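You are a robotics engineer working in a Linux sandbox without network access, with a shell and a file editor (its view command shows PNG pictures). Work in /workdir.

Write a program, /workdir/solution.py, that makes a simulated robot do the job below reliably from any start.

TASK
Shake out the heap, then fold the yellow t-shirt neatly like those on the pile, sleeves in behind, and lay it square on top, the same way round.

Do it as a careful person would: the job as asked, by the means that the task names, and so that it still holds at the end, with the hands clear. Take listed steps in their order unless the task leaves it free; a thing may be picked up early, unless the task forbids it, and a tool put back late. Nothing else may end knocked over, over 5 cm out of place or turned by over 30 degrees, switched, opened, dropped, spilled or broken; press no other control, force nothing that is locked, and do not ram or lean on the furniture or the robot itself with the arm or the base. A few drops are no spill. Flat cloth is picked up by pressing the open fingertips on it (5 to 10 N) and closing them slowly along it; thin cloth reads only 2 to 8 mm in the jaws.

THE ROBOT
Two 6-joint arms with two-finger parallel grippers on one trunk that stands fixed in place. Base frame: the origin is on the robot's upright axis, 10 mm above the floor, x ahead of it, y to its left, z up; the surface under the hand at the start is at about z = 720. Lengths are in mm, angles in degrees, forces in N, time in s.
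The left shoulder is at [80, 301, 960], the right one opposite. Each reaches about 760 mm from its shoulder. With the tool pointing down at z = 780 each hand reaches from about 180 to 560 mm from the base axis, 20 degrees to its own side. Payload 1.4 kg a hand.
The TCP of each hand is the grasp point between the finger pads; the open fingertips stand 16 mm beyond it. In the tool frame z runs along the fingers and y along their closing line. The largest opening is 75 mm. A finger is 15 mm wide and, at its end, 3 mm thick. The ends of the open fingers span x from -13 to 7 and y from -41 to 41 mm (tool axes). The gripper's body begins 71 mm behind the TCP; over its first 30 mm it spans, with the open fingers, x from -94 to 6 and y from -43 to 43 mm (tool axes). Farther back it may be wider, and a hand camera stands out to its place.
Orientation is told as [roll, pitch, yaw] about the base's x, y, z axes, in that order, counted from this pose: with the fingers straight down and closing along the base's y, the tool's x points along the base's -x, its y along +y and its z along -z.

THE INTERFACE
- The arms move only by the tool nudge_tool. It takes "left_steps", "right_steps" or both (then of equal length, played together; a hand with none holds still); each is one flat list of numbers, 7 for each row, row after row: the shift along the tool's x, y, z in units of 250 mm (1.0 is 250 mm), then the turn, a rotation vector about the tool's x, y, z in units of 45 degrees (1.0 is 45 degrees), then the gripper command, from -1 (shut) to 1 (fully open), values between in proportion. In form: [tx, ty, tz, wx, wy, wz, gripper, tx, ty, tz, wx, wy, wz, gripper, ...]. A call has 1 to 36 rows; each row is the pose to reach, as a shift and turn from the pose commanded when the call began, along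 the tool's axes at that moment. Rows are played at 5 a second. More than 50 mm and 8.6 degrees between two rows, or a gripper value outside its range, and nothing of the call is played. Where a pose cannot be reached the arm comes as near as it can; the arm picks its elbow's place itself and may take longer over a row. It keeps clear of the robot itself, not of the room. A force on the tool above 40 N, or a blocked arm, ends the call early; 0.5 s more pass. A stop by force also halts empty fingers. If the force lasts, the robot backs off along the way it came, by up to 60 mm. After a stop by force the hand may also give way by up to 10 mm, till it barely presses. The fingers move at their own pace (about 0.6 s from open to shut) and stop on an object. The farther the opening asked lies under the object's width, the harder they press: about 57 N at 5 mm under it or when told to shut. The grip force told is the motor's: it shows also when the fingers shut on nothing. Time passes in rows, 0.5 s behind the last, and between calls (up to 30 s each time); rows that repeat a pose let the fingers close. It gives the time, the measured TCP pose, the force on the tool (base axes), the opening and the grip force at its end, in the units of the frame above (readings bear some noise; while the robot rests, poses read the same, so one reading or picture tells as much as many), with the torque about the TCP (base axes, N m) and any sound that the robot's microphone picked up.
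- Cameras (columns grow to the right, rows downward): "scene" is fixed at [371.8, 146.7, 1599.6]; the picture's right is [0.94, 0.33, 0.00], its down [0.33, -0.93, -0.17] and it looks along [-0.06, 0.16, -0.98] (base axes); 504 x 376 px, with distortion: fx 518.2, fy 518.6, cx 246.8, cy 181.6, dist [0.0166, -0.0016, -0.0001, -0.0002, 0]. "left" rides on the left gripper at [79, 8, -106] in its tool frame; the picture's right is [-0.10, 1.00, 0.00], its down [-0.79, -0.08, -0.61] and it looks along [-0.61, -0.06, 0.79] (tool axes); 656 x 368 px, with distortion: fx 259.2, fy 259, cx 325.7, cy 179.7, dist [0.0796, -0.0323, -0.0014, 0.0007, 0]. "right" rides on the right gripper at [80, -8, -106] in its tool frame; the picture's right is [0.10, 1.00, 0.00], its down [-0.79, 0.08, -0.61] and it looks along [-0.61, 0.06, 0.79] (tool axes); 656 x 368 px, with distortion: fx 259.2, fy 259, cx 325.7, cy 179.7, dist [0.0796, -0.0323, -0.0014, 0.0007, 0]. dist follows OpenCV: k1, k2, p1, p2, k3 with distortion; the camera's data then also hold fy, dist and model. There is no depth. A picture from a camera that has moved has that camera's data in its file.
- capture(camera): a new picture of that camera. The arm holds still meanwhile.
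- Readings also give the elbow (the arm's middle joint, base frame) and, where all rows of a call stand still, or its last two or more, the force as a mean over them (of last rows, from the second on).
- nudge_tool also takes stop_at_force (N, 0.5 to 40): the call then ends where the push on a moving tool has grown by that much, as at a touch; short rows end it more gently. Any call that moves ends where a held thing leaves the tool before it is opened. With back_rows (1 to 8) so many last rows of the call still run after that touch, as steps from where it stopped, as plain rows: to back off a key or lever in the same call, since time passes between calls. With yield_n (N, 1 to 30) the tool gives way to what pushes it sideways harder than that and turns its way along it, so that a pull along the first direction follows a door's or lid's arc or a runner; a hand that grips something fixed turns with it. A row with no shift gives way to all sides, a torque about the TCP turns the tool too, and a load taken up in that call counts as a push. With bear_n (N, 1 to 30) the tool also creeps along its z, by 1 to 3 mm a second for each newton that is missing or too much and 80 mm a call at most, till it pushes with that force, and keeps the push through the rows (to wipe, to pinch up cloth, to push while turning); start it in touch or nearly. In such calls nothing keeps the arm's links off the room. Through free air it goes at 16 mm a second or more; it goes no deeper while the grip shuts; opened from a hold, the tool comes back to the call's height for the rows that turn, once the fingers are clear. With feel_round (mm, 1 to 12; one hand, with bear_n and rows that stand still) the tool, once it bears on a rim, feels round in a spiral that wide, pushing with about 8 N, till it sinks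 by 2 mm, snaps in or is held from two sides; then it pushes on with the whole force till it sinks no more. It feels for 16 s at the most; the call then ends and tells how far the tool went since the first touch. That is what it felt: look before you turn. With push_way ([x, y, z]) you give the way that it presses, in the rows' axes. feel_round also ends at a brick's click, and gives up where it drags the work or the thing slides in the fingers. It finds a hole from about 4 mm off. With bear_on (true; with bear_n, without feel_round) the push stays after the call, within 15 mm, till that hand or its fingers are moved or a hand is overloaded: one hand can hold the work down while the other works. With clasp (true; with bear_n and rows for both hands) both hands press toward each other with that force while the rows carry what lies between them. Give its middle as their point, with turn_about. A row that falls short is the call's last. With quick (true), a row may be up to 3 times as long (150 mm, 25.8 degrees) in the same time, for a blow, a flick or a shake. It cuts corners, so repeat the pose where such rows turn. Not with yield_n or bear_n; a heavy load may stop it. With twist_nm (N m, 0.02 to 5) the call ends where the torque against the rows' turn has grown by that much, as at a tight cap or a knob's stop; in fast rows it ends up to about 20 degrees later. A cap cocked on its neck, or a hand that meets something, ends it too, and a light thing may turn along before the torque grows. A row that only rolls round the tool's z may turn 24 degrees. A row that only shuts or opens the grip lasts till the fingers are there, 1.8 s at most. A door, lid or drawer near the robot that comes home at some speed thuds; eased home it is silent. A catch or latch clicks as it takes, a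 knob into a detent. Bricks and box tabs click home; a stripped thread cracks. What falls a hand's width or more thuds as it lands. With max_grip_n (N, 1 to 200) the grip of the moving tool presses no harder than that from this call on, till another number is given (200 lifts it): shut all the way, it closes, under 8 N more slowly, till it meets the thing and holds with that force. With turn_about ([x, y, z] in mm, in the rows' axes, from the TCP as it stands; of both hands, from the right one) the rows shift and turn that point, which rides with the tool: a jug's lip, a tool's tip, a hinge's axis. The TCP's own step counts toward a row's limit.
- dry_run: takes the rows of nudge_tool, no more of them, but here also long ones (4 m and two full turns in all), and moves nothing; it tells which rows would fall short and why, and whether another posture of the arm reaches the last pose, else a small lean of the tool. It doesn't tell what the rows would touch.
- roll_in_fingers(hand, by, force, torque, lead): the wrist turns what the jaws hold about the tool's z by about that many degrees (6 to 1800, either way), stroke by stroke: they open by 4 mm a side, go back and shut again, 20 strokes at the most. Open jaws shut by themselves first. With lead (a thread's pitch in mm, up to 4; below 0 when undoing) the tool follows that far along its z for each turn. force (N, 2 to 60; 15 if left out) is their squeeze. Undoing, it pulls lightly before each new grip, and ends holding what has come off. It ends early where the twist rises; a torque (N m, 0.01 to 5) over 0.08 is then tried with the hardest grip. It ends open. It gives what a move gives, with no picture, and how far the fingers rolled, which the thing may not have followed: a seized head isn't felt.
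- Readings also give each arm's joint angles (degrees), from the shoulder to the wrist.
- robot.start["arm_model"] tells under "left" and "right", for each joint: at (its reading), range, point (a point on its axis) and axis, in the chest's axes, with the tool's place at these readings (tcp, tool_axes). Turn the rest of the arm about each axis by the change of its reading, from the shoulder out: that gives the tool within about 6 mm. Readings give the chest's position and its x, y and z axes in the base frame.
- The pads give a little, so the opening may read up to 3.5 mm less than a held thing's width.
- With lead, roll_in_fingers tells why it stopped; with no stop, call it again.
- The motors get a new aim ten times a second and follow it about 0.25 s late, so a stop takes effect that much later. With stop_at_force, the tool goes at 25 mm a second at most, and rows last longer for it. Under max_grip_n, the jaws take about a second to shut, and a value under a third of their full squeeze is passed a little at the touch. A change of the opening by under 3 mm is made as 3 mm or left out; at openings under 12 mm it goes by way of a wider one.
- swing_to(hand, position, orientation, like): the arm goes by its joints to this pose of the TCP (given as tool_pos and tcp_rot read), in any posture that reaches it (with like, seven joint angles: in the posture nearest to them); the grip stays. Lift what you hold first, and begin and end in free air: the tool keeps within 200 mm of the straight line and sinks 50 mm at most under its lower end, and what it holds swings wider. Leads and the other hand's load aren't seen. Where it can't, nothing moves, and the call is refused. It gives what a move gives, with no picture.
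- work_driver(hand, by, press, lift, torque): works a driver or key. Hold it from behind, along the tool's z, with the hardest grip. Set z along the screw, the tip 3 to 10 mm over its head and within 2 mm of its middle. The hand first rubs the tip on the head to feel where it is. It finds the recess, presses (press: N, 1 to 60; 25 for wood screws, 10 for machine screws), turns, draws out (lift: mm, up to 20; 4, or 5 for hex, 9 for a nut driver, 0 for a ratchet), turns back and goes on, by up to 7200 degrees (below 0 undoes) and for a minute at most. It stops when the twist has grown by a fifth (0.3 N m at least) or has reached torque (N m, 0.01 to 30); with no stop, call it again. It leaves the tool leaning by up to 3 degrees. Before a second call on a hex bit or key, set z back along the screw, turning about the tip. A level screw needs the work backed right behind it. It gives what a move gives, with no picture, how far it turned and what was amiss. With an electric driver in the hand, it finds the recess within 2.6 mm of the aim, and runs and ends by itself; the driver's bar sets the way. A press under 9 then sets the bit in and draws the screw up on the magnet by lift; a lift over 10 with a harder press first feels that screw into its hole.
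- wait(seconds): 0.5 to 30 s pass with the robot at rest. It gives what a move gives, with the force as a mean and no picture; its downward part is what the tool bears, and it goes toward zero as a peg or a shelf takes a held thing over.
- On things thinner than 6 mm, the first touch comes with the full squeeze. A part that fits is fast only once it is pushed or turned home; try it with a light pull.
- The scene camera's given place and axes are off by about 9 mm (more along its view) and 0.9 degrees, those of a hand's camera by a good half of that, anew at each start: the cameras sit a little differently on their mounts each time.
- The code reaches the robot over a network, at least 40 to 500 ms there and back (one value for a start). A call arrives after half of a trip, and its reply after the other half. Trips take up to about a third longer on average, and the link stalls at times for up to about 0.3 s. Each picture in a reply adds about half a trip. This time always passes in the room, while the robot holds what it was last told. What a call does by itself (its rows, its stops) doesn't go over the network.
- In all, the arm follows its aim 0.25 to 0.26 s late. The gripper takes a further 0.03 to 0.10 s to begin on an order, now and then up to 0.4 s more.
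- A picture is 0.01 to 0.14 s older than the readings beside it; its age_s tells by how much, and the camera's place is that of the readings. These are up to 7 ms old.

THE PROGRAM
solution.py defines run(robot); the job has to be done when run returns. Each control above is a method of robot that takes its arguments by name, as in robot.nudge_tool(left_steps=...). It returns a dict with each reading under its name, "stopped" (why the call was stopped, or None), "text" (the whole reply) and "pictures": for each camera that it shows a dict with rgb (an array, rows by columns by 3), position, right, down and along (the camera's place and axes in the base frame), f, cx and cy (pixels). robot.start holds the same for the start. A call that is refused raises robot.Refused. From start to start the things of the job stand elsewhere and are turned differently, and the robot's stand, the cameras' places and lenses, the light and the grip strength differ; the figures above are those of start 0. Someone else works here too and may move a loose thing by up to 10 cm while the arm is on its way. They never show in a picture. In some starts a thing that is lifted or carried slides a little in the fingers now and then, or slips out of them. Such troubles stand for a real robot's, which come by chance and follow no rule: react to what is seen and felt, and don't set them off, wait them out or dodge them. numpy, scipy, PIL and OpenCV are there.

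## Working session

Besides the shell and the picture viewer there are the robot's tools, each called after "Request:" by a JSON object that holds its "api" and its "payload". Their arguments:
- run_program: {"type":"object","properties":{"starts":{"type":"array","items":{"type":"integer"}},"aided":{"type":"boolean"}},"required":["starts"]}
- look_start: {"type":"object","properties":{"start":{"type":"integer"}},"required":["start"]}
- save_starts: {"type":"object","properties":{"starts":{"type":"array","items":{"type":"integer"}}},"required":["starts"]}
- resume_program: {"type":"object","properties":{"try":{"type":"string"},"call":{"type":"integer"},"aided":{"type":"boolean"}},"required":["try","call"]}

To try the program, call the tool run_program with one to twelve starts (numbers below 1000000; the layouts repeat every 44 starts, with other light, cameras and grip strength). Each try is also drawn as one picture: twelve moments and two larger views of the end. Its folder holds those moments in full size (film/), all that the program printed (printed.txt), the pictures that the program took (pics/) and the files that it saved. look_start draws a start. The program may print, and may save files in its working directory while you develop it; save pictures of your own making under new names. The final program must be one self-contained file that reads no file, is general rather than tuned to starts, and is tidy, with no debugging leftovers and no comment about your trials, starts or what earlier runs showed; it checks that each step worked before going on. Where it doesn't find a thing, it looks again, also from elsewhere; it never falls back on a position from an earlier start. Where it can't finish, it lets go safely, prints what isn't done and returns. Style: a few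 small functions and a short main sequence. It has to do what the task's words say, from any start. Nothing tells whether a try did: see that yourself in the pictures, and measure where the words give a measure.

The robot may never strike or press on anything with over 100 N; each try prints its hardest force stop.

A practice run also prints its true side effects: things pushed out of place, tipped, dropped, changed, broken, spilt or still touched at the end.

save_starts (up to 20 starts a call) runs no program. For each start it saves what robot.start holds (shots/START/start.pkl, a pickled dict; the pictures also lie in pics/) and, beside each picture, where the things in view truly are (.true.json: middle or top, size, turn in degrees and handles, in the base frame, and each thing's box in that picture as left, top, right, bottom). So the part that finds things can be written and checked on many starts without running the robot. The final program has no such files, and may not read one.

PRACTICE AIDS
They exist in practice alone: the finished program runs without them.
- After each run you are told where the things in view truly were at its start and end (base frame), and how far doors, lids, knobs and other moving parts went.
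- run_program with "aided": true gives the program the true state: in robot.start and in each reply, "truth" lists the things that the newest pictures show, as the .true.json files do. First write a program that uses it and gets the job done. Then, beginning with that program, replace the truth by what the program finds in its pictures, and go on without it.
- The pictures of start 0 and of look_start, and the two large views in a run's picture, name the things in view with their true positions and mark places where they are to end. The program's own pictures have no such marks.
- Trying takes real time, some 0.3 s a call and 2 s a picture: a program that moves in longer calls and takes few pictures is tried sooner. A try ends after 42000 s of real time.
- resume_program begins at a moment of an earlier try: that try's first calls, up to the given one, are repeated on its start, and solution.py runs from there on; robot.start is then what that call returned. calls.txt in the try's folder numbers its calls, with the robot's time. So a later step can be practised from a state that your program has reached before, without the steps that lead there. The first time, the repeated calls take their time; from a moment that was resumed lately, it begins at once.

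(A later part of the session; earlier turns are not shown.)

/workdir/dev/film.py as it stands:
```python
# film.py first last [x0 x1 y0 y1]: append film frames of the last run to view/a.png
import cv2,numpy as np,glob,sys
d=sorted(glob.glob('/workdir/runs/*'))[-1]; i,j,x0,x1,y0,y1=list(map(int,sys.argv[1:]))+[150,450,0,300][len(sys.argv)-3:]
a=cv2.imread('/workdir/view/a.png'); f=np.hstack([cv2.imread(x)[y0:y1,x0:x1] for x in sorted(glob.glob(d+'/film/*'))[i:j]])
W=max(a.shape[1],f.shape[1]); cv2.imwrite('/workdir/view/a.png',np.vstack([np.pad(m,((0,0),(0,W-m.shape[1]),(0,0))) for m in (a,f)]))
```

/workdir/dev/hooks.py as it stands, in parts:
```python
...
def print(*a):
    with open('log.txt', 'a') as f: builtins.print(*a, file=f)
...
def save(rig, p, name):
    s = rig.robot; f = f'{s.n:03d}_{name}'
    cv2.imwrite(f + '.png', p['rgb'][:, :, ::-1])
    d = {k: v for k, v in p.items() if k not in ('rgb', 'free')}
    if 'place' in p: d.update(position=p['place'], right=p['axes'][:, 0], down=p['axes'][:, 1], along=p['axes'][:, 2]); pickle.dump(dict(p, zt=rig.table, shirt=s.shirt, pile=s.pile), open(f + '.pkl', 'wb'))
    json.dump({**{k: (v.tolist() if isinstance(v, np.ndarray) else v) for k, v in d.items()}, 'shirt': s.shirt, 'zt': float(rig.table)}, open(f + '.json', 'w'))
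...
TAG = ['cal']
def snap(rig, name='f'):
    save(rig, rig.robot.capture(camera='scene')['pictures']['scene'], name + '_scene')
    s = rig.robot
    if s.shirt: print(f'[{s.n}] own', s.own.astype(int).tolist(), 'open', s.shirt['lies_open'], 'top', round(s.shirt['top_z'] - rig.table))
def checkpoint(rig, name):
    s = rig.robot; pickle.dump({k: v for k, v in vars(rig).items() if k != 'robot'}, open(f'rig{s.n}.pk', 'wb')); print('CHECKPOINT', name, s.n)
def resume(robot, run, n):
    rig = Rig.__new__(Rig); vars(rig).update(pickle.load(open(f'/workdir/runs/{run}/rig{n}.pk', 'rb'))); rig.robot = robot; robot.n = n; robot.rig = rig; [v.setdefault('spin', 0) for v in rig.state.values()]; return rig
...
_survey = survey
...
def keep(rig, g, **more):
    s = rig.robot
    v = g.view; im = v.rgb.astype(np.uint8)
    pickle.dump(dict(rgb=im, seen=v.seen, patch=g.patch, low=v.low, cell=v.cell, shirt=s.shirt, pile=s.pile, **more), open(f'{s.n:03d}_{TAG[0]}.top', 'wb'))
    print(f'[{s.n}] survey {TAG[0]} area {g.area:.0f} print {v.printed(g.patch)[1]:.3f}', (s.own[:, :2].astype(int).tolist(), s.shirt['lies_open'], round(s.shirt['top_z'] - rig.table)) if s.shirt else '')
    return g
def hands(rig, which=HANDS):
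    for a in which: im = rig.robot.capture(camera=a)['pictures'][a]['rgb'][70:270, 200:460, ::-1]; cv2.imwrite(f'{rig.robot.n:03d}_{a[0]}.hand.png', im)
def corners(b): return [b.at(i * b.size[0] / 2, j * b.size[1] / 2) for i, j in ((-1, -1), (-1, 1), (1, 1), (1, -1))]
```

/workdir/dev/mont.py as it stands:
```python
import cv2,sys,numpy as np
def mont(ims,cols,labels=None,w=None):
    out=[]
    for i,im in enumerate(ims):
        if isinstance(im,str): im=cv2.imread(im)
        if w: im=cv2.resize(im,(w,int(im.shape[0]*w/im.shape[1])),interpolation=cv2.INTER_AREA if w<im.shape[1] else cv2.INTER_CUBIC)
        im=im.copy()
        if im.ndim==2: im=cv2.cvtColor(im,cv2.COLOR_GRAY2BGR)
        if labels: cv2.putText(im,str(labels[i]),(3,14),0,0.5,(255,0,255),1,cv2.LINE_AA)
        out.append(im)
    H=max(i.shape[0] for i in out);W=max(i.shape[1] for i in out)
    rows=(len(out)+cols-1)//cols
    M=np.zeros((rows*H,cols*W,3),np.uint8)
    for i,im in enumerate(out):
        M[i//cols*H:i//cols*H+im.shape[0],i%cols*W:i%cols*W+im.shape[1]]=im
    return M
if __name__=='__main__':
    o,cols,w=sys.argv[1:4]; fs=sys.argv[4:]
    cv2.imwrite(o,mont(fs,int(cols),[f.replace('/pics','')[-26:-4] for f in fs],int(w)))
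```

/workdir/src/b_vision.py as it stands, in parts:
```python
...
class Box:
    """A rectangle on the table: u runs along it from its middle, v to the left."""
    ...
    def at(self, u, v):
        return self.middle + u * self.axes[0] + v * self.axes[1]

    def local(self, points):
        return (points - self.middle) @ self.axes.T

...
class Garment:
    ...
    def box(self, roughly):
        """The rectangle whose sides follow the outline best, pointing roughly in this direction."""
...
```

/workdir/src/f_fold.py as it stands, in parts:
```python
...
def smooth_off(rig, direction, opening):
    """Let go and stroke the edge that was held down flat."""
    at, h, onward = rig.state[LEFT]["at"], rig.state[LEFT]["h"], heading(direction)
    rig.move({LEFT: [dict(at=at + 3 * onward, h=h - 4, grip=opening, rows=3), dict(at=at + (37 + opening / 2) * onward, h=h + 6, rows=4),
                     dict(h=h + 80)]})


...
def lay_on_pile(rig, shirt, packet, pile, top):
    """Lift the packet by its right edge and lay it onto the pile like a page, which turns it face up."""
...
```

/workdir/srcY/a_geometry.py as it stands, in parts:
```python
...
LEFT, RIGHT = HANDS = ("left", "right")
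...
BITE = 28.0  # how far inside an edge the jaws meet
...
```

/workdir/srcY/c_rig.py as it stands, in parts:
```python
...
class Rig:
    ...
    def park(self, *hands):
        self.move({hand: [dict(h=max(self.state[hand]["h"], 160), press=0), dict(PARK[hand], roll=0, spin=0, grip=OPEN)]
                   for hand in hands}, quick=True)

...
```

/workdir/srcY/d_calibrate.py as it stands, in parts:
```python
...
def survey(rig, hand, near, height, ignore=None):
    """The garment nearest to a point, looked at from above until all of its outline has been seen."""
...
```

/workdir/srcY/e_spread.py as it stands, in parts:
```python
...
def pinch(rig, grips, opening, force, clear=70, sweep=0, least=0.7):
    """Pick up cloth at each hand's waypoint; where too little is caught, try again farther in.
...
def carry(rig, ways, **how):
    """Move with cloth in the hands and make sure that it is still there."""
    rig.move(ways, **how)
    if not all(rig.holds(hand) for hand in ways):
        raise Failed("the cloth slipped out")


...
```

```bash
cd /workdir && cat src/e_spread.py; echo -----------; cat src/f_fold.py; echo ------; cat dev/hooks.py dev/main.py dev/mk2.sh dev/l2.sh
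```

```text
# ---------------------------------------------------------------- handling cloth

def pinch(rig, grips, opening, force, clear=70, sweep=0, least=0.7):
    """Pick up cloth at each hand's waypoint; where too little is caught, try again farther in.

    With sweep, the hand starts so far outward and comes in as it closes, to take an edge through all its layers.
    """
    def inward(grip, by):
        return grip["at"] + by * heading(grip["inward"])

    rig.move({hand: [READY[hand], {**grip, "at": inward(grip, -sweep), "h": clear, "grip": opening}, dict(h=45)]
              for hand, grip in grips.items()}, quick=True)
    for farther in (0, 8, 16):
        rig.move({hand: [dict(at=inward(grip, farther - sweep), h=30, grip=opening, rows=3), dict(h=12), dict(h=1, rows=2),
                         dict(press=force, rows=3), dict(at=inward(grip, farther), grip=0, press=1.3 * force, rows=5),
                         dict(press=force, rows=2), dict(h=12, press=0)] for hand, grip in grips.items()})
        grips = {hand: grip for hand, grip in grips.items() if not rig.holds(hand, least)}
        if not grips:
            return
        opening, force = opening + 5, force + 1
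    raise Failed("the cloth was not caught")


def carry(rig, ways, **how):
    """Move with cloth in the hands and make sure that it is still there."""
    rig.move(ways, **how)
    if not all(rig.holds(hand) for hand in ways):
        raise Failed("the cloth slipped out")


def abreast(span, way):
    """Waypoints for both hands side by side, from the right hand's (x, y, h, lean)."""
    return {LEFT: [dict(at=(x, y + span), h=h, yaw=20, lean=lean) for x, y, h, lean in way],
            RIGHT: [dict(at=(x, y), h=h, yaw=bearing((x, y) - ARM_BASE[RIGHT]), lean=lean) for x, y, h, lean in way]}


def let_go(rig, hands, away):
    rig.move({hand: [dict(grip=35, h=rig.state[hand]["h"] + 2, rows=2),
                     dict(at=rig.state[hand]["at"] + away, h=rig.state[hand]["h"] + 20),
                     dict(h=rig.state[hand]["h"] + 60)] for hand in hands})


def grip_at(hand, spot, inward, lean=20):
    return dict(at=spot, inward=inward, yaw=bearing(spot - ARM_BASE[hand]), lean=lean)


def can_pick(rig, hand, spot, pile):
    """Whether a hand reaches a spot on the table with its camera clear of the table and the pile."""
    joints = rig.aim(hand, dict(grip_at(hand, spot, 0), h=0, roll=0, spin=0, grip=0, press=0))
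    if joints is None or spot[0] < 225:
        return False
    tip, axes = pose_for(hand, joints)
    lens = tip + axes @ LENS
    return lens[2] - rig.table > (68 if pile.covers(lens[:2], 35) else 42)


def hand_over(rig):
    """Lay the corner that the left hand holds where the right hand can take it."""
    start = rig.state[LEFT]["at"]
    carry(rig, {LEFT: [dict(at=(start + HANDOVER) / 2, h=np.clip(length(start - HANDOVER) / 3, 20, 130), roll=0),
                       dict(at=HANDOVER, h=14, yaw=0, lean=0)]})
    let_go(rig, [LEFT], (0, 0))


# ---------------------------------------------------------------- spreading the shirt

def ends(shirt):
    """Grips for the two corners that lie farthest apart: the one nearer to the right arm comes first."""
    hull = cv2.convexHull(shirt.outline.astype(np.float32))[:, 0]
    a, b = np.unravel_index(length(hull[:, None] - hull).argmax(), (len(hull),) * 2)
    near, far = sorted(hull[[a, b]], key=lambda p: length(p - ARM_BASE[RIGHT]))
    along = bearing(far - near)
    return (grip_at(RIGHT, shirt.farthest(along + 180, 12), along),
            grip_at(LEFT, shirt.farthest(along, 12), along + 180))


def shake_out(rig, right, left):
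    """Lift the shirt by its cuffs, stretch it and shake it."""
    pinch(rig, {LEFT: left, RIGHT: right}, 28, 4, 150)
    carry(rig, {hand: [dict(h=150, lean=42)] + way for hand, way in abreast(CUFF_SPAN - 100, [(420, 180, 430, 60)]).items()})
    carry(rig, abreast(CUFF_SPAN, [(420, 180, 430, 60)]), step=25)
    carry(rig, abreast(CUFF_SPAN, [(480, 180, 480, 72), (380, 180, 400, 52)] * 3), quick=True, step=140)


def faces_robot(rig):
    """Lower the hanging shirt onto the table, away from the robot, to see whether that side has the print."""
    carry(rig, abreast(CUFF_SPAN, [(250, 230, 400, 50), (245, 240, 310, 40), (390, 255, 160, 45), (500, 265, 60, 50)]), step=38)
    carry(rig, {LEFT: [dict(at=(450, 670), h=60, yaw=0, lean=10), {}]})
    view = TopView([rig.picture(LEFT)], rig.table + 15)
    for patch in view.garments(): keep(rig, Garment(view, patch))  # DEV
    return any(Garment(view, patch).face_up for patch in view.garments())


def change_hands(rig, pile):
    """Put the cuffs down so that each hand can take the other's; gives the new grips."""
    far = rig.state[RIGHT]["at"]
    let_go(rig, [RIGHT], (0, 0))
    rig.park(RIGHT)
    hand_over(rig)
    shirt = survey(rig, LEFT, (HANDOVER + far) / 2, 4, pile)
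    return (grip_at(RIGHT, shirt.farthest(-120, 12, length(shirt.points - HANDOVER) < 65), 60, 28),
            grip_at(LEFT, shirt.farthest(-60, 12, length(shirt.points - far) < 90), 120))


def lay_out(rig):
    """Swing the hanging shirt's hem away and lay it down on the side that faces the robot."""
    carry(rig, abreast(CUFF_SPAN, [(470, 190, 395, 72)] * 6), step=20)
    carry(rig, abreast(CUFF_SPAN, [(525, 190, 395, 80), (580, 190, 395, 88), (580, 190, 395, 88), (578, 190, 325, 80),
                                   (550, 193, 235, 66), (510, 196, 165, 54), (470, 199, 115, 45), (435, 202, 80, 40),
                                   (410, 205, 58, 36), (395, 205, 45, 35)]), quick=True, step=140)
    let_go(rig, HANDS, (0, 0))


def open_collar(rig, shirt):
    """Turn back the shoulders, which have flopped over while the shirt hung by its cuffs."""
    body = shirt.body()
    crease = Box(body.at(-body.size[0] / 2, 0), body.direction)
    flap = crease.local(rig.robot.own[4, :2])[0] - 17
    print('body', body.middle, body.direction, body.size, flap)  # DEV
    pinch(rig, {LEFT: dict(at=crease.at(flap, 0), inward=body.direction + 180, yaw=body.direction + 90, lean=0)}, 22, 2)
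    hands(rig, [LEFT])  # DEV
    carry(rig, {LEFT: [dict(at=crease.at((flap + t / 18) * heading(t)[0], 0), h=12 + 0.9 * flap * heading(t)[1])
                       for t in range(30, 181, 30)]}, step=30)
    let_go(rig, [LEFT], (0, 0))


def set_down(rig):
    """Lower whatever the hands hold, let it go and move them aside."""
    for hand in HANDS:
        if rig.state[hand]["grip"] < 10 and rig.holds(hand):
            rig.move({hand: [dict(h=max(rig.state[hand]["h"], 120), press=0, roll=0)]})
    for hand, spot in ((LEFT, WORK_MIDDLE + [0, 90]), (RIGHT, HANDOVER + [0, 50])):
        if rig.state[hand]["grip"] < 10 and rig.holds(hand):
            rig.move({hand: [dict(grip_at(hand, spot, 0, 40)), dict(h=70)]})
            let_go(rig, [hand], (0, 0))
        rig.park(hand)


def spread(rig, pile):
    """Work on the shirt until it lies flat on its face."""
    near = WORK_MIDDLE
    for _ in range(7):
        rig.park(RIGHT)
        shirt = survey(rig, LEFT, near, 4, pile)
        near = shirt.points.mean(0)
        place, overlap = shirt.as_spread()
        print('spread', place.middle, round(place.direction), round(overlap, 3))  # DEV
        checkpoint(rig, 'spread')  # DEV
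        if overlap > 0.87 and not shirt.face_up and abs(place.direction) < 25:
            return shirt
        try:
            spread_step(rig, shirt, pile)
        except Failed as failure:
            print("starting afresh:", failure)
            set_down(rig)
    raise Failed("the shirt could not be spread out")
-----------

# ---------------------------------------------------------------- folding

def slide(rig, start, end, yaw, turn=0, h=6, opening=OPEN):
    """Bear on the cloth with the left hand, and shift and turn it on the table."""
    rig.move({LEFT: [dict(at=start, h=110, yaw=yaw, lean=0, roll=0, spin=0, grip=opening), dict(h=55)]}, quick=True)
    rig.move({LEFT: [dict(h=h + 12), dict(h=h, press=2, rows=3), dict(at=end, yaw=yaw + turn), {},
                     dict(h=h + 20, press=0, rows=2), dict(h=100)]}, step=25)


def lay_over(rig, end, high, low, roll):
    """Carry the edge that the left hand holds to a spot, in an arc so high that ends so low."""
    start = rig.state[LEFT]["at"]
    carry(rig, {LEFT: [dict(at=start + (end - start) * (1 - heading(t)[0]) / 2, h=8 + (low - 4) * t / 180 + high * heading(t)[1],
                            roll=roll * min(1, t / 135)) for t in range(30, 181, 30)]}, step=28)


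def smooth_off(rig, direction, opening):
    """Let go and stroke the edge that was held down flat."""
    at, h, onward = rig.state[LEFT]["at"], rig.state[LEFT]["h"], heading(direction)
    rig.move({LEFT: [dict(at=at + 3 * onward, h=h - 4, grip=opening, rows=3), dict(at=at + (37 + opening / 2) * onward, h=h + 6, rows=4),
                     dict(h=h + 80)]})


def fold_sides(rig, shirt, place, pile):
    """Fold both sides and their sleeves onto the back, so that they overlap at the hem."""
    for side in (-1, 1):
        inward = place.direction - 90 * side
        for u, reach, half, tilt, opening, sweep, high, low in ((35, 145, 66, -8, 44, 10, 55, 16), (320, 165, 93, 8, 36, 0, 55, 22)):
            band = abs(place.local(shirt.points)[:, 0] - u) < 5
            v = min(reach, side * place.local(shirt.farthest(inward + 180, 17, band))[1])
            start, end = place.at(u, side * v), place.at(u, side * (2 * half - v))
            roll = next((r for r in range(45, 0, -5) if length(end + heading(inward) * (45 + 182 * heading(r)[1]) - ARM_BASE[LEFT]) < 560), 0)
            print('turn in', place.local(start), place.local(end), roll)  # DEV
            pinch(rig, {LEFT: dict(at=start, inward=inward, yaw=place.direction, lean=0, roll=tilt * side)}, opening, 3.5, sweep=sweep)
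            lay_over(rig, end, high, low, side * roll)
            smooth_off(rig, inward, 16)
            shirt = survey(rig, LEFT, place.at(210, 0), 6, pile)
    return shirt


def fold_across(rig, shirt, place, pile):
    """Take the hem where the sides overlap and lay it over toward the shoulders."""
    u, v = place.local(shirt.points).T
    hem = place.at(u[abs(v) < 10].min() + BITE, 0)
    pinch(rig, {LEFT: dict(at=hem, inward=place.direction, yaw=place.direction + 90, lean=0, roll=-8)}, 66, 4, sweep=11, least=2.5)
    hands(rig, [LEFT])  # DEV
    end = place.at(u.max() - 55 - 50, v[u > 200].mean())
    lay_over(rig, end, 110, 34, 0)
    hands(rig, [LEFT])  # DEV
    smooth_off(rig, place.direction, 40)
    return survey(rig, LEFT, end, 15, pile)


def lay_on_pile(rig, shirt, packet, pile, top):
    """Lift the packet by its right edge and lay it onto the pile like a page, which turns it face up."""
    u, v = packet.local(shirt.points).T
    hold, edge = -10, v[abs(u + 10) < 10].min()
    hang = packet.size[1] - 45

    def way(box, base, points):
        return {LEFT: [dict(at=box.at(hold, v), h=base + h, yaw=box.direction, lean=0, roll=roll) for v, h, roll in points]}

    pinch(rig, {LEFT: dict(way(packet, 0, [(edge + BITE, 0, 8)])[LEFT][0], inward=packet.direction + 90)}, 72, 4, 130, 8, 5.5)
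    carry(rig, way(packet, 0, [(edge + 50, 0.5 * hang, 10), (edge + 85, 0.85 * hang, 10), (edge + 125, hang, 0),
                               (edge + 140, hang + top + 30, -35)]), step=22)
    far = packet.size[1] / 2 - 45 - hang
    carry(rig, way(pile, top, [(far + 10, hang + 30, -45), (far + 10, hang, -45)]), step=22)
    snap(rig); print(rig.robot.shirt['corners']); hands(rig, [LEFT])  # DEV
    carry(rig, way(pile, top, [(far + v * hang, h * hang, -50) for v, h in ((0.3, 0.8), (0.65, 0.5), (0.92, 0.2), (1, 0.1))]), step=22)
    snap(rig); hands(rig, [LEFT])  # DEV
    smooth_off(rig, pile.direction + 90, 45)
------

# ======== DEV HOOKS
import builtins, json, pickle, time, traceback, glob
np.set_printoptions(suppress=True, precision=1, linewidth=200)
def print(*a):
    with open('log.txt', 'a') as f: builtins.print(*a, file=f)
class Spy:
    def __init__(s, robot, n=0):
        s.r = robot; s.start = robot.start; s.Refused = robot.Refused; s.n = n; s.t0 = time.time(); s.shirt = None; s.pile = None; s.rig = None; s.t = 0
    def __getattr__(s, name):
        def call(**kw):
            s.n += 1
            r = getattr(s.r, name)(**kw)
            for t in r.get('truth', []):
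                if name == 'capture' and t['name'] == 'yellow t-shirt': s.shirt = t; s.own = np.array(t['own_corners'] + [t['neck']])
                if t['name'].startswith('folded') and (s.pile is None or t['centre'][2] >= s.pile['centre'][2] - 5): s.pile = t
            if name == 'nudge_tool' and s.rig:
                rig = s.rig; rig.reading = r; o = f"[{s.n} t={r['time_s']:.0f} w={time.time()-s.t0:.0f}]"
                for a in HANDS:
                    if a + '_steps' in kw:
                        p, R = rig.true_pose(a)
                        o += f" {a[0].upper()} {(p-[0,0,rig.table]).round().astype(int)} l{np.degrees(np.arctan2(-R[2,0],-R[2,2])):.0f} e{(rig.read_pose(a)[0]-rig.command[a][0]).round().astype(int)} g{r[a+'_gripper_width']}"
                print(o, r['stopped'] or '', *[l for l in r['text'].split('\n') if 'out of reach' in l or 'sound' in l])
            return r
        return call
_look = Rig.picture
def save(rig, p, name):
    s = rig.robot; f = f'{s.n:03d}_{name}'
    cv2.imwrite(f + '.png', p['rgb'][:, :, ::-1])
    d = {k: v for k, v in p.items() if k not in ('rgb', 'free')}
    if 'place' in p: d.update(position=p['place'], right=p['axes'][:, 0], down=p['axes'][:, 1], along=p['axes'][:, 2]); pickle.dump(dict(p, zt=rig.table, shirt=s.shirt, pile=s.pile), open(f + '.pkl', 'wb'))
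    json.dump({**{k: (v.tolist() if isinstance(v, np.ndarray) else v) for k, v in d.items()}, 'shirt': s.shirt, 'zt': float(rig.table)}, open(f + '.json', 'w'))
def look(self, hand, **where):
    p = _look(self, hand, **where); save(self, p, TAG[0] + '_' + hand); return p
Rig.picture = look
TAG = ['cal']
def snap(rig, name='f'):
    save(rig, rig.robot.capture(camera='scene')['pictures']['scene'], name + '_scene')
    s = rig.robot
    if s.shirt: print(f'[{s.n}] own', s.own.astype(int).tolist(), 'open', s.shirt['lies_open'], 'top', round(s.shirt['top_z'] - rig.table))
def checkpoint(rig, name):
    s = rig.robot; pickle.dump({k: v for k, v in vars(rig).items() if k != 'robot'}, open(f'rig{s.n}.pk', 'wb')); print('CHECKPOINT', name, s.n)
def resume(robot, run, n):
    rig = Rig.__new__(Rig); vars(rig).update(pickle.load(open(f'/workdir/runs/{run}/rig{n}.pk', 'rb'))); rig.robot = robot; robot.n = n; robot.rig = rig; [v.setdefault('spin', 0) for v in rig.state.values()]; return rig
_init = Rig.__init__
def init(self, robot): robot.rig = self; _init(self, robot)
Rig.__init__ = init
def run(robot):
    try: main(Spy(robot))
    except Exception: print(traceback.format_exc()); builtins.print('CRASH')
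_survey = survey
def survey(rig, hand, near, height, ignore=None):
    return keep(rig, _survey(rig, hand, near, height, ignore))
def keep(rig, g, **more):
    s = rig.robot
    v = g.view; im = v.rgb.astype(np.uint8)
    pickle.dump(dict(rgb=im, seen=v.seen, patch=g.patch, low=v.low, cell=v.cell, shirt=s.shirt, pile=s.pile, **more), open(f'{s.n:03d}_{TAG[0]}.top', 'wb'))
    print(f'[{s.n}] survey {TAG[0]} area {g.area:.0f} print {v.printed(g.patch)[1]:.3f}', (s.own[:, :2].astype(int).tolist(), s.shirt['lies_open'], round(s.shirt['top_z'] - rig.table)) if s.shirt else '')
    return g
def hands(rig, which=HANDS):
    for a in which: im = rig.robot.capture(camera=a)['pictures'][a]['rgb'][70:270, 200:460, ::-1]; cv2.imwrite(f'{rig.robot.n:03d}_{a[0]}.hand.png', im)
def corners(b): return [b.at(i * b.size[0] / 2, j * b.size[1] / 2) for i, j in ((-1, -1), (-1, 1), (1, 1), (1, -1))]
def stage(rig, name, pile, top):
    rig.pb = (pile.middle, pile.direction, pile.size); rig.ph = top; checkpoint(rig, name); TAG[0] = name
def main(robot, at=None):
    order = ['spread', 'sides', 'near', 'across', 'round', 'lay']
    if at:
        rig = resume(robot, *at[:2]); pile = Box(*rig.pb); top = rig.ph; order = order[order.index(at[2]):order.index(at[3]) + 1]
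        if at[2] != 'spread': shirt = survey(rig, LEFT, np.array([420, 340]), 15 if at[2] in ('round', 'lay') else 6, pile); strip = shirt.box(0); packet = shirt.box(180)
    else:
        rig = Rig(robot); pile, top = prepare(rig); print('pile', pile.middle, pile.direction, pile.size, top)
    for name in order:
        stage(rig, name, pile, top)
        if name == 'spread': shirt = spread(rig, pile)
        if name == 'sides': shirt = fold_sides(rig, shirt, pile)
        if name == 'near': shirt, strip = draw_near(rig, shirt, pile)
        if name == 'across':
            fold_across(rig, shirt, strip); rig.park(RIGHT); shirt = survey(rig, LEFT, strip.at(-100, 0), 15, pile); b = shirt.box(0); print('packet', b.middle, round(b.direction), b.size)
        if name == 'round': shirt, packet = turn_round(rig, shirt.box(0), pile)
        if name == 'lay':
            rig.park(LEFT); TAG[0] = 'pile'; pile = find_pile(rig, pile.middle, top - 8); print('pile', pile.middle, pile.direction, pile.size); TAG[0] = 'lay'
            lay_on_pile(rig, shirt, packet, pile, top); rig.park(LEFT); stage(rig, 'end', pile, top)
            g = keep(rig, _survey(rig, RIGHT, pile.middle, top + 22), polys=[corners(pile)]); b = g.box(pile.direction)
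            print('END', pile.local(b.middle), round(b.direction - pile.direction), b.size - pile.size); rig.park(RIGHT)
#!/bin/bash
cd /workdir; (cat src/[a-y]_*.py dev/hooks.py -) > solution.py; python3 -m py_compile solution.py
#!/bin/bash
cd /workdir; date +%d-%H:%M; d=$(ls -d runs/* | tail -1); grep -v ' l-1[6789] ' $d/log.txt | cut -c1-170 | grep -v -E "^ +(~|File|\^)" | tail -${N:-30}; rm -f view/a.png; [ -n "$1" ] && python3 dev/show.py . "$@"
```

```bash
cd /workdir && dev/mk2.sh <<'E'
def main(robot):
    rig=resume(robot,'059_start16',192); pile=Box(*rig.pb); top=rig.ph; TAG[0]='x'
    shirt = survey(rig, LEFT, np.array([380, 320]), 15, pile); packet = shirt.box(0)
    print('packet', packet.middle, packet.direction, packet.size, 'pile', pile.middle, pile.direction, pile.size, top)
    lay_on_pile(rig, shirt, packet, pile, top); rig.park(LEFT); snap(rig); checkpoint(rig, 'laid')
    g = keep(rig, _survey(rig, RIGHT, pile.middle, top + 22), polys=[corners(pile)]); b = g.box(pile.direction)
    print('END', pile.local(b.middle), round(b.direction - pile.direction), b.size - pile.size); rig.park(RIGHT)
    print(rig.robot.shirt); print(rig.robot.pile)
E
```

```text
(no output)
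```

Request:
{"api": "resume_program", "payload": {"try": "059_start16", "call": 192, "aided": true}}

```text
start 16: the program ran to its end; ended at 378 s after 21 calls; force stops 0; side effects: none; picture: runs/066_start16/film.png
truly, at the start (base frame, mm): yellow t-shirt middle [422.0, 298.0, 760.0], its own corners (two of the hem, then the upper outer ends) [[428.0, 219.0, 730.0], [418.0, 291.0, 730.0], [519.0, 350.0, 729.0], [346.0, 242.0, 729.0]], the middle of its top edge [442.0, 383.0, 733.0], 20% lying open; folded yellow t-shirt middle [425.0, -104.0, 759.0], turned -74.0 degrees; folded yellow t-shirt middle [435.0, -91.0, 738.0], turned -76.0 degrees
truly, at the end (base frame, mm): yellow t-shirt middle [408.0, -106.0, 789.0], its own corners (two of the hem, then the upper outer ends) [[488.0, -53.0, 785.0], [476.0, -34.0, 771.0], [423.0, -54.0, 787.0], [423.0, -170.0, 787.0]], the middle of its top edge [510.0, -122.0, 779.0], 24% lying open
```

```bash
cd /workdir && N=30 dev/l2.sh x,f,h 4 1.2 200; python3 dev/film.py 3 11; tail -2 $(ls -d runs/* | tail -1)/log.txt
```

```text
04-07:38
[196] survey x area 38904 print 0.000 ([[458, 248], [455, 345], [388, 267], [388, 376], [486, 306]], 0.27, 54)
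packet [376.  327.9] -7.154848703839788 [214.4 180.1] pile [ 417.1 -103.1] 15.416631643499915 [211.5 178.6] 38.543389668477744
[197 t=343 w=5] L [358 257  49] l-0 e[ 2  2 -1] g71.6 
[198 t=347 w=38] L [358 266  12] l-1 e[1 3 0] g8.6 
[199 t=351 w=77] L [373 377 199] l7 e[ 2  3 -5] g7.9 
[200 t=360 w=165] L [ 429 -182  172] l1 e[ 0  1 -1] g7.9 
[201] own [[513, -145, 880], [479, -40, 779], [455, -169, 900], [435, -206, 791], [515, -152, 813]] open 0.18 top 210
[[355.0, -120.0, 783.0], [356.0, -208.0, 878.0], [543.0, -179.0, 849.0], [479.0, -40.0, 779.0]]
[203 t=364 w=229] L [400 -71  64] l2 e[ 4 -9 12] g7.9 
[204] own [[489, -60, 788], [479, -35, 771], [424, -60, 793], [424, -169, 790], [511, -126, 788]] open 0.21 top 101
[206 t=368 w=287] L [380  -4 147] l-0 e[ 1  1 -2] g45.0 
[207 t=370 w=289] L [221 646 224] l11 e[-8  6  3] g74.9 
[208] own [[488, -53, 785], [476, -34, 771], [423, -54, 787], [423, -170, 787], [510, -122, 779]] open 0.24 top 89
CHECKPOINT laid 208
[212] survey x area 35236 print 0.328 ([[488, -53], [476, -34], [423, -54], [423, -170], [510, -122]], 0.24, 89)
END [-4.4 -1.9] -2 [-14.5   0.4]
[213 t=378 w=295] R [ 289 -483  240] l10 e[-1 -3 -2] g74.5 
{'name': 'yellow t-shirt', 'centre': [408.0, -106.0, 789.0], 'corners': [[315.0, -41.0, 779.0], [326.0, -166.0, 781.0], [528.0, -167.0, 771.0], [492.0, -12.0, 775.0]], 't
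{'name': 'folded yellow t-shirt', 'centre': [425.0, -104.0, 759.0], 'size': [189.0, 229.0, 21.0], 'yaw': -74.0, 'tilt': 0, 'foot_top_z': [749.0, 770.0]}
{'name': 'yellow t-shirt', 'centre': [408.0, -106.0, 789.0], 'corners': [[315.0, -41.0, 779.0], [326.0, -166.0, 781.0], [528.0, -167.0, 771.0], [492.0, -12.0, 775.0]], 'top_z': 817.0, 'own_corners': [[488.0, -53.0, 785.0], [476.0, -34.0, 771.0], [423.0, -54.0, 787.0], [423.0, -170.0, 787.0]], 'lies_open': 0.24, 'neck': [510.0, -122.0, 779.0]}
{'name': 'folded yellow t-shirt', 'centre': [425.0, -104.0, 759.0], 'size': [189.0, 229.0, 21.0], 'yaw': -74.0, 'tilt': 0, 'foot_top_z': [749.0, 770.0]}
```

View /workdir/view/a.png

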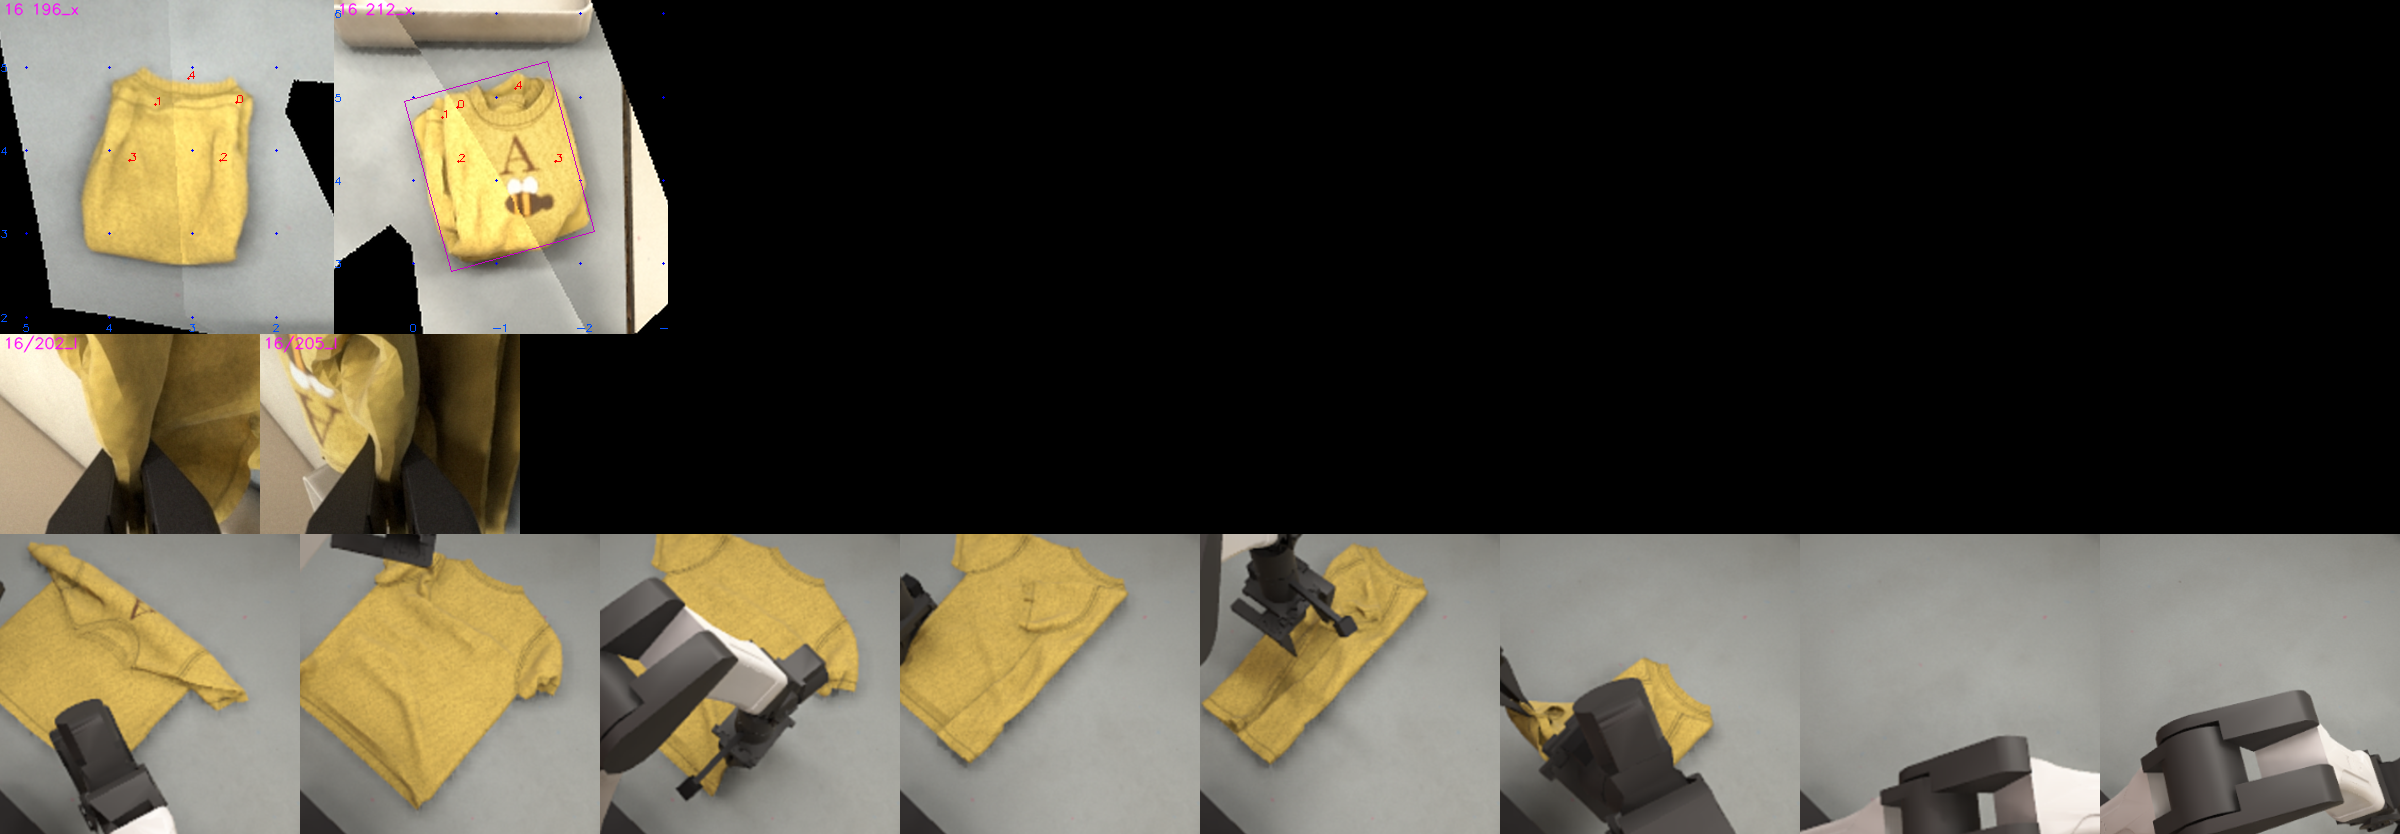

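```bash
cd /workdir && python3 -c "
from PIL import Image
im=Image.open('runs/066_start16/film.png'); print(im.size)
import glob; print(sorted(glob.glob('runs/066_start16/film/*')), sorted(glob.glob('runs/066_start16/*scene*')))
w,h=im.size
a=im.crop((0,int(h*0.55),w,h)); a.save('view/a.png'); print(a.size)
"; cat dev/show.py
```

```text
(1280, 1000)
['runs/066_start16/film/00_113s.png', 'runs/066_start16/film/01_128s.png', 'runs/066_start16/film/02_147s.png', 'runs/066_start16/film/03_165s.png', 'runs/066_start16/film/04_184s.png', 'runs/066_start16/film/05_210s.png', 'runs/066_start16/film/06_252s.png', 'runs/066_start16/film/07_284s.png', 'runs/066_start16/film/08_319s.png', 'runs/066_start16/film/09_359s.png', 'runs/066_start16/film/10_364s.png', 'runs/066_start16/film/11_378s.png'] ['runs/066_start16/201_f_scene.json', 'runs/066_start16/201_f_scene.png', 'runs/066_start16/204_f_scene.json', 'runs/066_start16/204_f_scene.png', 'runs/066_start16/208_f_scene.json', 'runs/066_start16/208_f_scene.png']
(1280, 450)
# show.py run pats cols scale [x0 x1 y0 y1]
import sys,glob,os,pickle,cv2,numpy as np; sys.path.insert(0,'/workdir/dev')
from mont import mont
def draw(t,box,k,pts=(),polys=()):
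    x0,x1,y0,y1=box; c=t['cell']
    X,Y=np.meshgrid(np.arange(x1,x0,-k),np.arange(y1,y0,-k),indexing='ij')
    im=cv2.remap(t['rgb'],((Y-t['low'][1])/c).astype('f'),((X-t['low'][0])/c).astype('f'),cv2.INTER_CUBIC)[:,:,::-1].copy()
    px=lambda q:(int(round((y1-q[1])/k)),int(round((x1-q[0])/k)))
    for x in range(0,1000,100):
        for y in range(-500,1000,100): cv2.drawMarker(im,px((x,y)),(255,0,0),0,3)
        cv2.putText(im,str(x//100),(0,px((x,0))[1]+4),0,.35,(255,80,0))
    for y in range(-500,1000,100): cv2.putText(im,str(y//100),(px((0,y))[0]-4,im.shape[0]-3),0,.35,(255,80,0))
    if t.get('shirt'):
        for i,q in enumerate(t['shirt']['own_corners']+[t['shirt']['neck']]): cv2.circle(im,px(q),1,(0,0,255),-1); cv2.putText(im,str(i),px(q),0,.35,(0,0,255))
    for q in list(pts)+t.get('marks',[]): cv2.circle(im,px(q),3,(0,140,0),1)
    for P in list(polys)+t.get('polys',[]): cv2.polylines(im,[np.array([px(q) for q in P])],True,(200,0,200))
    return im
def files(run,pat):
    for d in sorted(sum([glob.glob(f'/workdir/runs/{r}'+('' if 'start' in r else '*')) for r in run.split(',')],[]),key=lambda d:(d.split('/')[-1][:3],int(d.split('start')[-1]))):
        for f in sorted(sum([glob.glob(f'{d}/*_{p}.top') for p in pat.split(',')],[])): yield f,d.split('start')[-1]+' '+os.path.basename(f)[:-4]
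if __name__=='__main__':
    run,pat,cols,k=sys.argv[1:5]; box=[float(v) for v in sys.argv[5:9]] or [150,800,50,800]
    if run=='.': run=sorted(os.listdir('/workdir/runs'))[-1][:3]
    ims=[];lab=[]
    for f,l in files(run,pat):
        t=pickle.load(open(f,'rb')); b=box
        if len(box)<4:
            i,j=np.nonzero(t['patch']); c=t['low']+t['cell']*np.array([i.min()+i.max(),j.min()+j.max()])/2; b=[c[0]-box[0],c[0]+box[0],c[1]-box[-1],c[1]+box[-1]]
        ims.append(draw(t,b,float(k))); lab.append(l)
    M=[mont(ims,int(cols),lab)] if ims else []
    fs=sorted(glob.glob(f'/workdir/runs/{run}'+('' if 'start' in run else '*')+'/*.hand.png')) if 'h' in pat.split(',') else []
    if fs: M.append(mont(fs,max(4,M[0].shape[1]//260) if M else int(cols),[f.split('start')[-1][:-9] for f in fs]))
    if M: W=max(m.shape[1] for m in M); cv2.imwrite('/workdir/view/a.png',np.vstack([np.pad(m,((0,0),(0,W-m.shape[1]),(0,0))) for m in M]))
```

View /workdir/view/a.png

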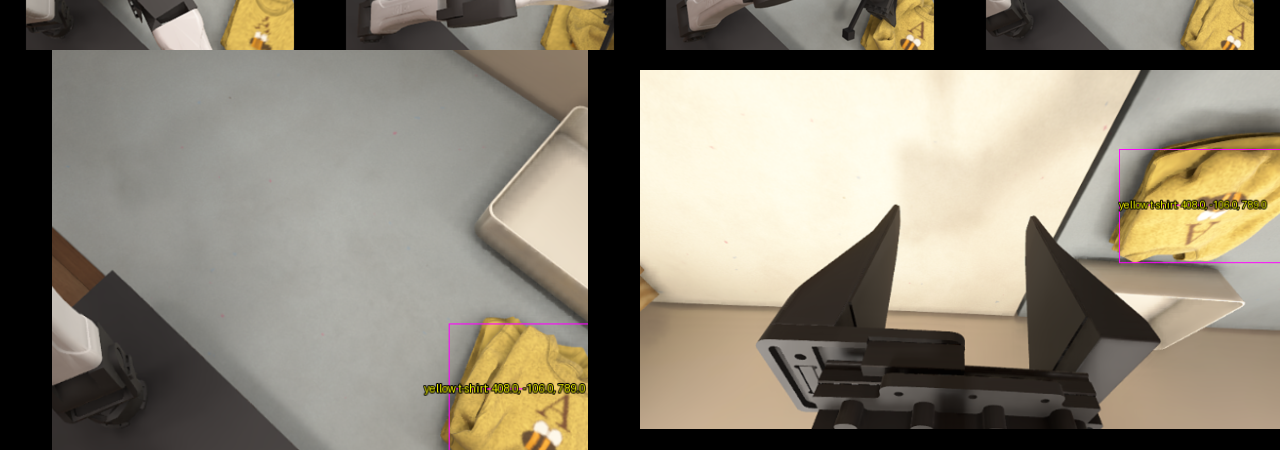

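```bash
cd /workdir && cat >> dev/hooks.py <<'E'
def variant(first):
    import os
    return max(int(d[:3]) for d in os.listdir('/workdir/runs') if os.path.exists(f'/workdir/runs/{d}/film.png')) + 1 - first
def truth_in(rig):
    s, p = rig.robot.shirt, rig.robot.pile; b = Box(p['centre'][:2], p['yaw'] + 90)
    print('TRUE corners', b.local(np.array(s['corners'])[:, :2]).astype(int).tolist(), 'own', np.c_[b.local(rig.robot.own[:, :2]), rig.robot.own[:, 2] - p['foot_top_z'][1]].astype(int).tolist(), 'top', s['top_z'] - p['foot_top_z'][1], s['lies_open'])
E
dev/mk2.sh <<'E'
def main(robot):
    rig=resume(robot,'059_start16',192); pile=Box(*rig.pb); top=rig.ph; TAG[0]='w'
    k = variant(67); hold, over, roll, low = [(-10, 0, -50, 16), (-10, 35, -65, 16), (20, 15, -50, 16)][k]; print('variant', k)
    shirt = survey(rig, LEFT, np.array([380, 320]), 15, pile); packet = shirt.box(0); TAG[0]='x'
    u, v = packet.local(shirt.points).T
    edge = v[abs(u - hold) < 10].min(); hang = 150
    def way(box, base, points):
        return {LEFT: [dict(at=box.at(hold, v), h=base + h, yaw=box.direction, lean=0, roll=roll) for v, h, roll in points]}
    pinch(rig, {LEFT: dict(way(packet, 0, [(edge + BITE, 0, 8)])[LEFT][0], inward=packet.direction + 90)}, 72, 4, 130, 8, 5.5)
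    carry(rig, way(packet, 0, [(edge + 50, 70, 10), (edge + 85, 120, 10), (edge + 125, 160, 0), (edge + 140, 205 + top, 0)]), step=22)
    carry(rig, way(pile, top, [(-95 - over, 205, -20), (-95 - over, 205, -20)]), step=22)
    snap(rig); truth_in(rig)
    carry(rig, way(pile, top, [(-90 - over, 160, -30), (-55 - over * .7, 120, -40)]), step=22)
    snap(rig); truth_in(rig)
    carry(rig, way(pile, top, [(0 - over * .3, 80, roll), (45, 40, roll), (60, low, roll)]), step=22)
    snap(rig); truth_in(rig); hands(rig, [LEFT])
    smooth_off(rig, pile.direction + 90, 45)
    rig.park(LEFT); checkpoint(rig, 'laid')
    g = keep(rig, _survey(rig, RIGHT, pile.middle, top + 22), polys=[corners(pile)]); truth_in(rig); rig.park(RIGHT)
E
```

```text
(no output)
```

Request:
{"api": "resume_program", "payload": {"try": "059_start16", "call": 192, "aided": true}}

```text
start 16: the program ran to its end; ended at 380 s after 21 calls; force stops 0; side effects: none; picture: runs/067_start16/film.png
truly, at the start (base frame, mm): yellow t-shirt middle [422.0, 298.0, 760.0], its own corners (two of the hem, then the upper outer ends) [[428.0, 219.0, 730.0], [418.0, 291.0, 730.0], [519.0, 350.0, 729.0], [346.0, 242.0, 729.0]], the middle of its top edge [442.0, 383.0, 733.0], 20% lying open; folded yellow t-shirt middle [425.0, -104.0, 759.0], turned -74.0 degrees; folded yellow t-shirt middle [435.0, -91.0, 738.0], turned -76.0 degrees
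truly, at the end (base frame, mm): yellow t-shirt middle [403.0, -99.0, 789.0], its own corners (two of the hem, then the upper outer ends) [[481.0, -47.0, 779.0], [465.0, -110.0, 771.0], [417.0, -35.0, 783.0], [415.0, -152.0, 817.0]], the middle of its top edge [501.0, -105.0, 789.0], 25% lying open
```

Request:
{"api": "resume_program", "payload": {"try": "059_start16", "call": 192, "aided": true}}

```text
start 16: the program ran to its end; ended at 383 s after 22 calls; force stops 0; side effects: none; picture: runs/068_start16/film.png
truly, at the start (base frame, mm): yellow t-shirt middle [422.0, 298.0, 760.0], its own corners (two of the hem, then the upper outer ends) [[428.0, 219.0, 730.0], [418.0, 291.0, 730.0], [519.0, 350.0, 729.0], [346.0, 242.0, 729.0]], the middle of its top edge [442.0, 383.0, 733.0], 20% lying open; folded yellow t-shirt middle [425.0, -104.0, 759.0], turned -74.0 degrees; folded yellow t-shirt middle [435.0, -91.0, 738.0], turned -76.0 degrees
truly, at the end (base frame, mm): yellow t-shirt middle [404.0, -104.0, 786.0], its own corners (two of the hem, then the upper outer ends) [[480.0, -45.0, 780.0], [490.0, -146.0, 771.0], [418.0, -37.0, 784.0], [417.0, -157.0, 802.0]], the middle of its top edge [512.0, -100.0, 771.0], 28% lying open
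```

Request:
{"api": "resume_program", "payload": {"try": "059_start16", "call": 192, "aided": true}}

```text
start 16: the program ran to its end; ended at 380 s after 21 calls; force stops 0; side effects: none; picture: runs/069_start16/film.png
truly, at the start (base frame, mm): yellow t-shirt middle [422.0, 298.0, 760.0], its own corners (two of the hem, then the upper outer ends) [[428.0, 219.0, 730.0], [418.0, 291.0, 730.0], [519.0, 350.0, 729.0], [346.0, 242.0, 729.0]], the middle of its top edge [442.0, 383.0, 733.0], 20% lying open; folded yellow t-shirt middle [425.0, -104.0, 759.0], turned -74.0 degrees; folded yellow t-shirt middle [435.0, -91.0, 738.0], turned -76.0 degrees
truly, at the end (base frame, mm): yellow t-shirt middle [429.0, -98.0, 790.0], its own corners (two of the hem, then the upper outer ends) [[484.0, -11.0, 791.0], [537.0, -180.0, 763.0], [420.0, -35.0, 781.0], [455.0, -139.0, 807.0]], the middle of its top edge [522.0, -76.0, 771.0], 25% lying open
```

```bash
cd /workdir; grep -h -E "variant|TRUE|Error|Failed" runs/06[789]*/log.txt; python3 dev/show.py 067,068,069 x 3 0.8 160
```

```text
variant 0
TRUE corners [[-94, -67], [39, -165], [123, -131], [36, -16]] own [[56, -111, 235], [27, -19, 10], [0, -89, 219], [28, -122, 107], [71, -136, 153]] top 262.0 0.11
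TRUE corners [[-100, -39], [-60, -128], [74, -108], [81, -22]] own [[65, -53, 83], [34, -18, 7], [7, -49, 111], [-15, -122, 25], [42, -94, 28]] top 149.0 0.13
TRUE corners [[-74, 101], [-87, -67], [65, -83], [88, 79]] own [[68, 37, 11], [36, -16, 1], [11, 64, 18], [-21, -39, 49], [73, -19, 19]] top 58.0 0.22
TRUE corners [[-88, 112], [-89, -69], [65, -85], [85, 90]] own [[69, 39, 9], [36, -16, 1], [11, 68, 13], [-22, -43, 47], [72, -21, 19]] top 55.0 0.25
variant 1
TRUE corners [[-90, -109], [33, -203], [122, -134], [32, -63]] own [[49, -147, 244], [33, -68, 10], [-2, -125, 221], [30, -163, 113], [70, -175, 162]] top 266.0 0.11
TRUE corners [[-104, -61], [-91, -133], [91, -106], [77, -44]] own [[63, -75, 75], [46, -69, 2], [6, -70, 105], [-23, -127, 5], [64, -108, 17]] top 144.0 0.14
TRUE corners [[-83, 101], [-102, -79], [65, -96], [86, 68]] own [[68, 39, 11], [50, -59, 1], [10, 63, 16], [-21, -48, 34], [83, -19, 1]] top 50.0 0.27
TRUE corners [[-87, 109], [-103, -79], [65, -99], [85, 73]] own [[68, 40, 10], [50, -59, 1], [11, 65, 14], [-22, -49, 32], [84, -21, 1]] top 43.0 0.28
variant 2
TRUE corners [[-78, -112], [137, -183], [115, -66], [-78, -82]] own [[49, -118, 249], [108, -69, 18], [11, -101, 196], [73, -108, 104], [72, -171, 181]] top 262.0 0.13
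TRUE corners [[-73, -15], [-51, -111], [86, -134], [86, -34]] own [[76, -59, 108], [106, -102, -8], [8, -59, 106], [14, -122, 18], [90, -70, 38]] top 141.0 0.14
TRUE corners [[-77, 82], [-43, -89], [74, -124], [94, 88]] own [[81, 60, 25], [87, -104, -2], [13, 62, 18], [19, -38, 37], [99, 0, 2]] top 65.0 0.23
TRUE corners [[-77, 83], [-43, -91], [73, -126], [91, 103]] own [[82, 73, 21], [86, -103, -7], [14, 67, 11], [19, -41, 37], [100, 0, 1]] top 62.0 0.25
```

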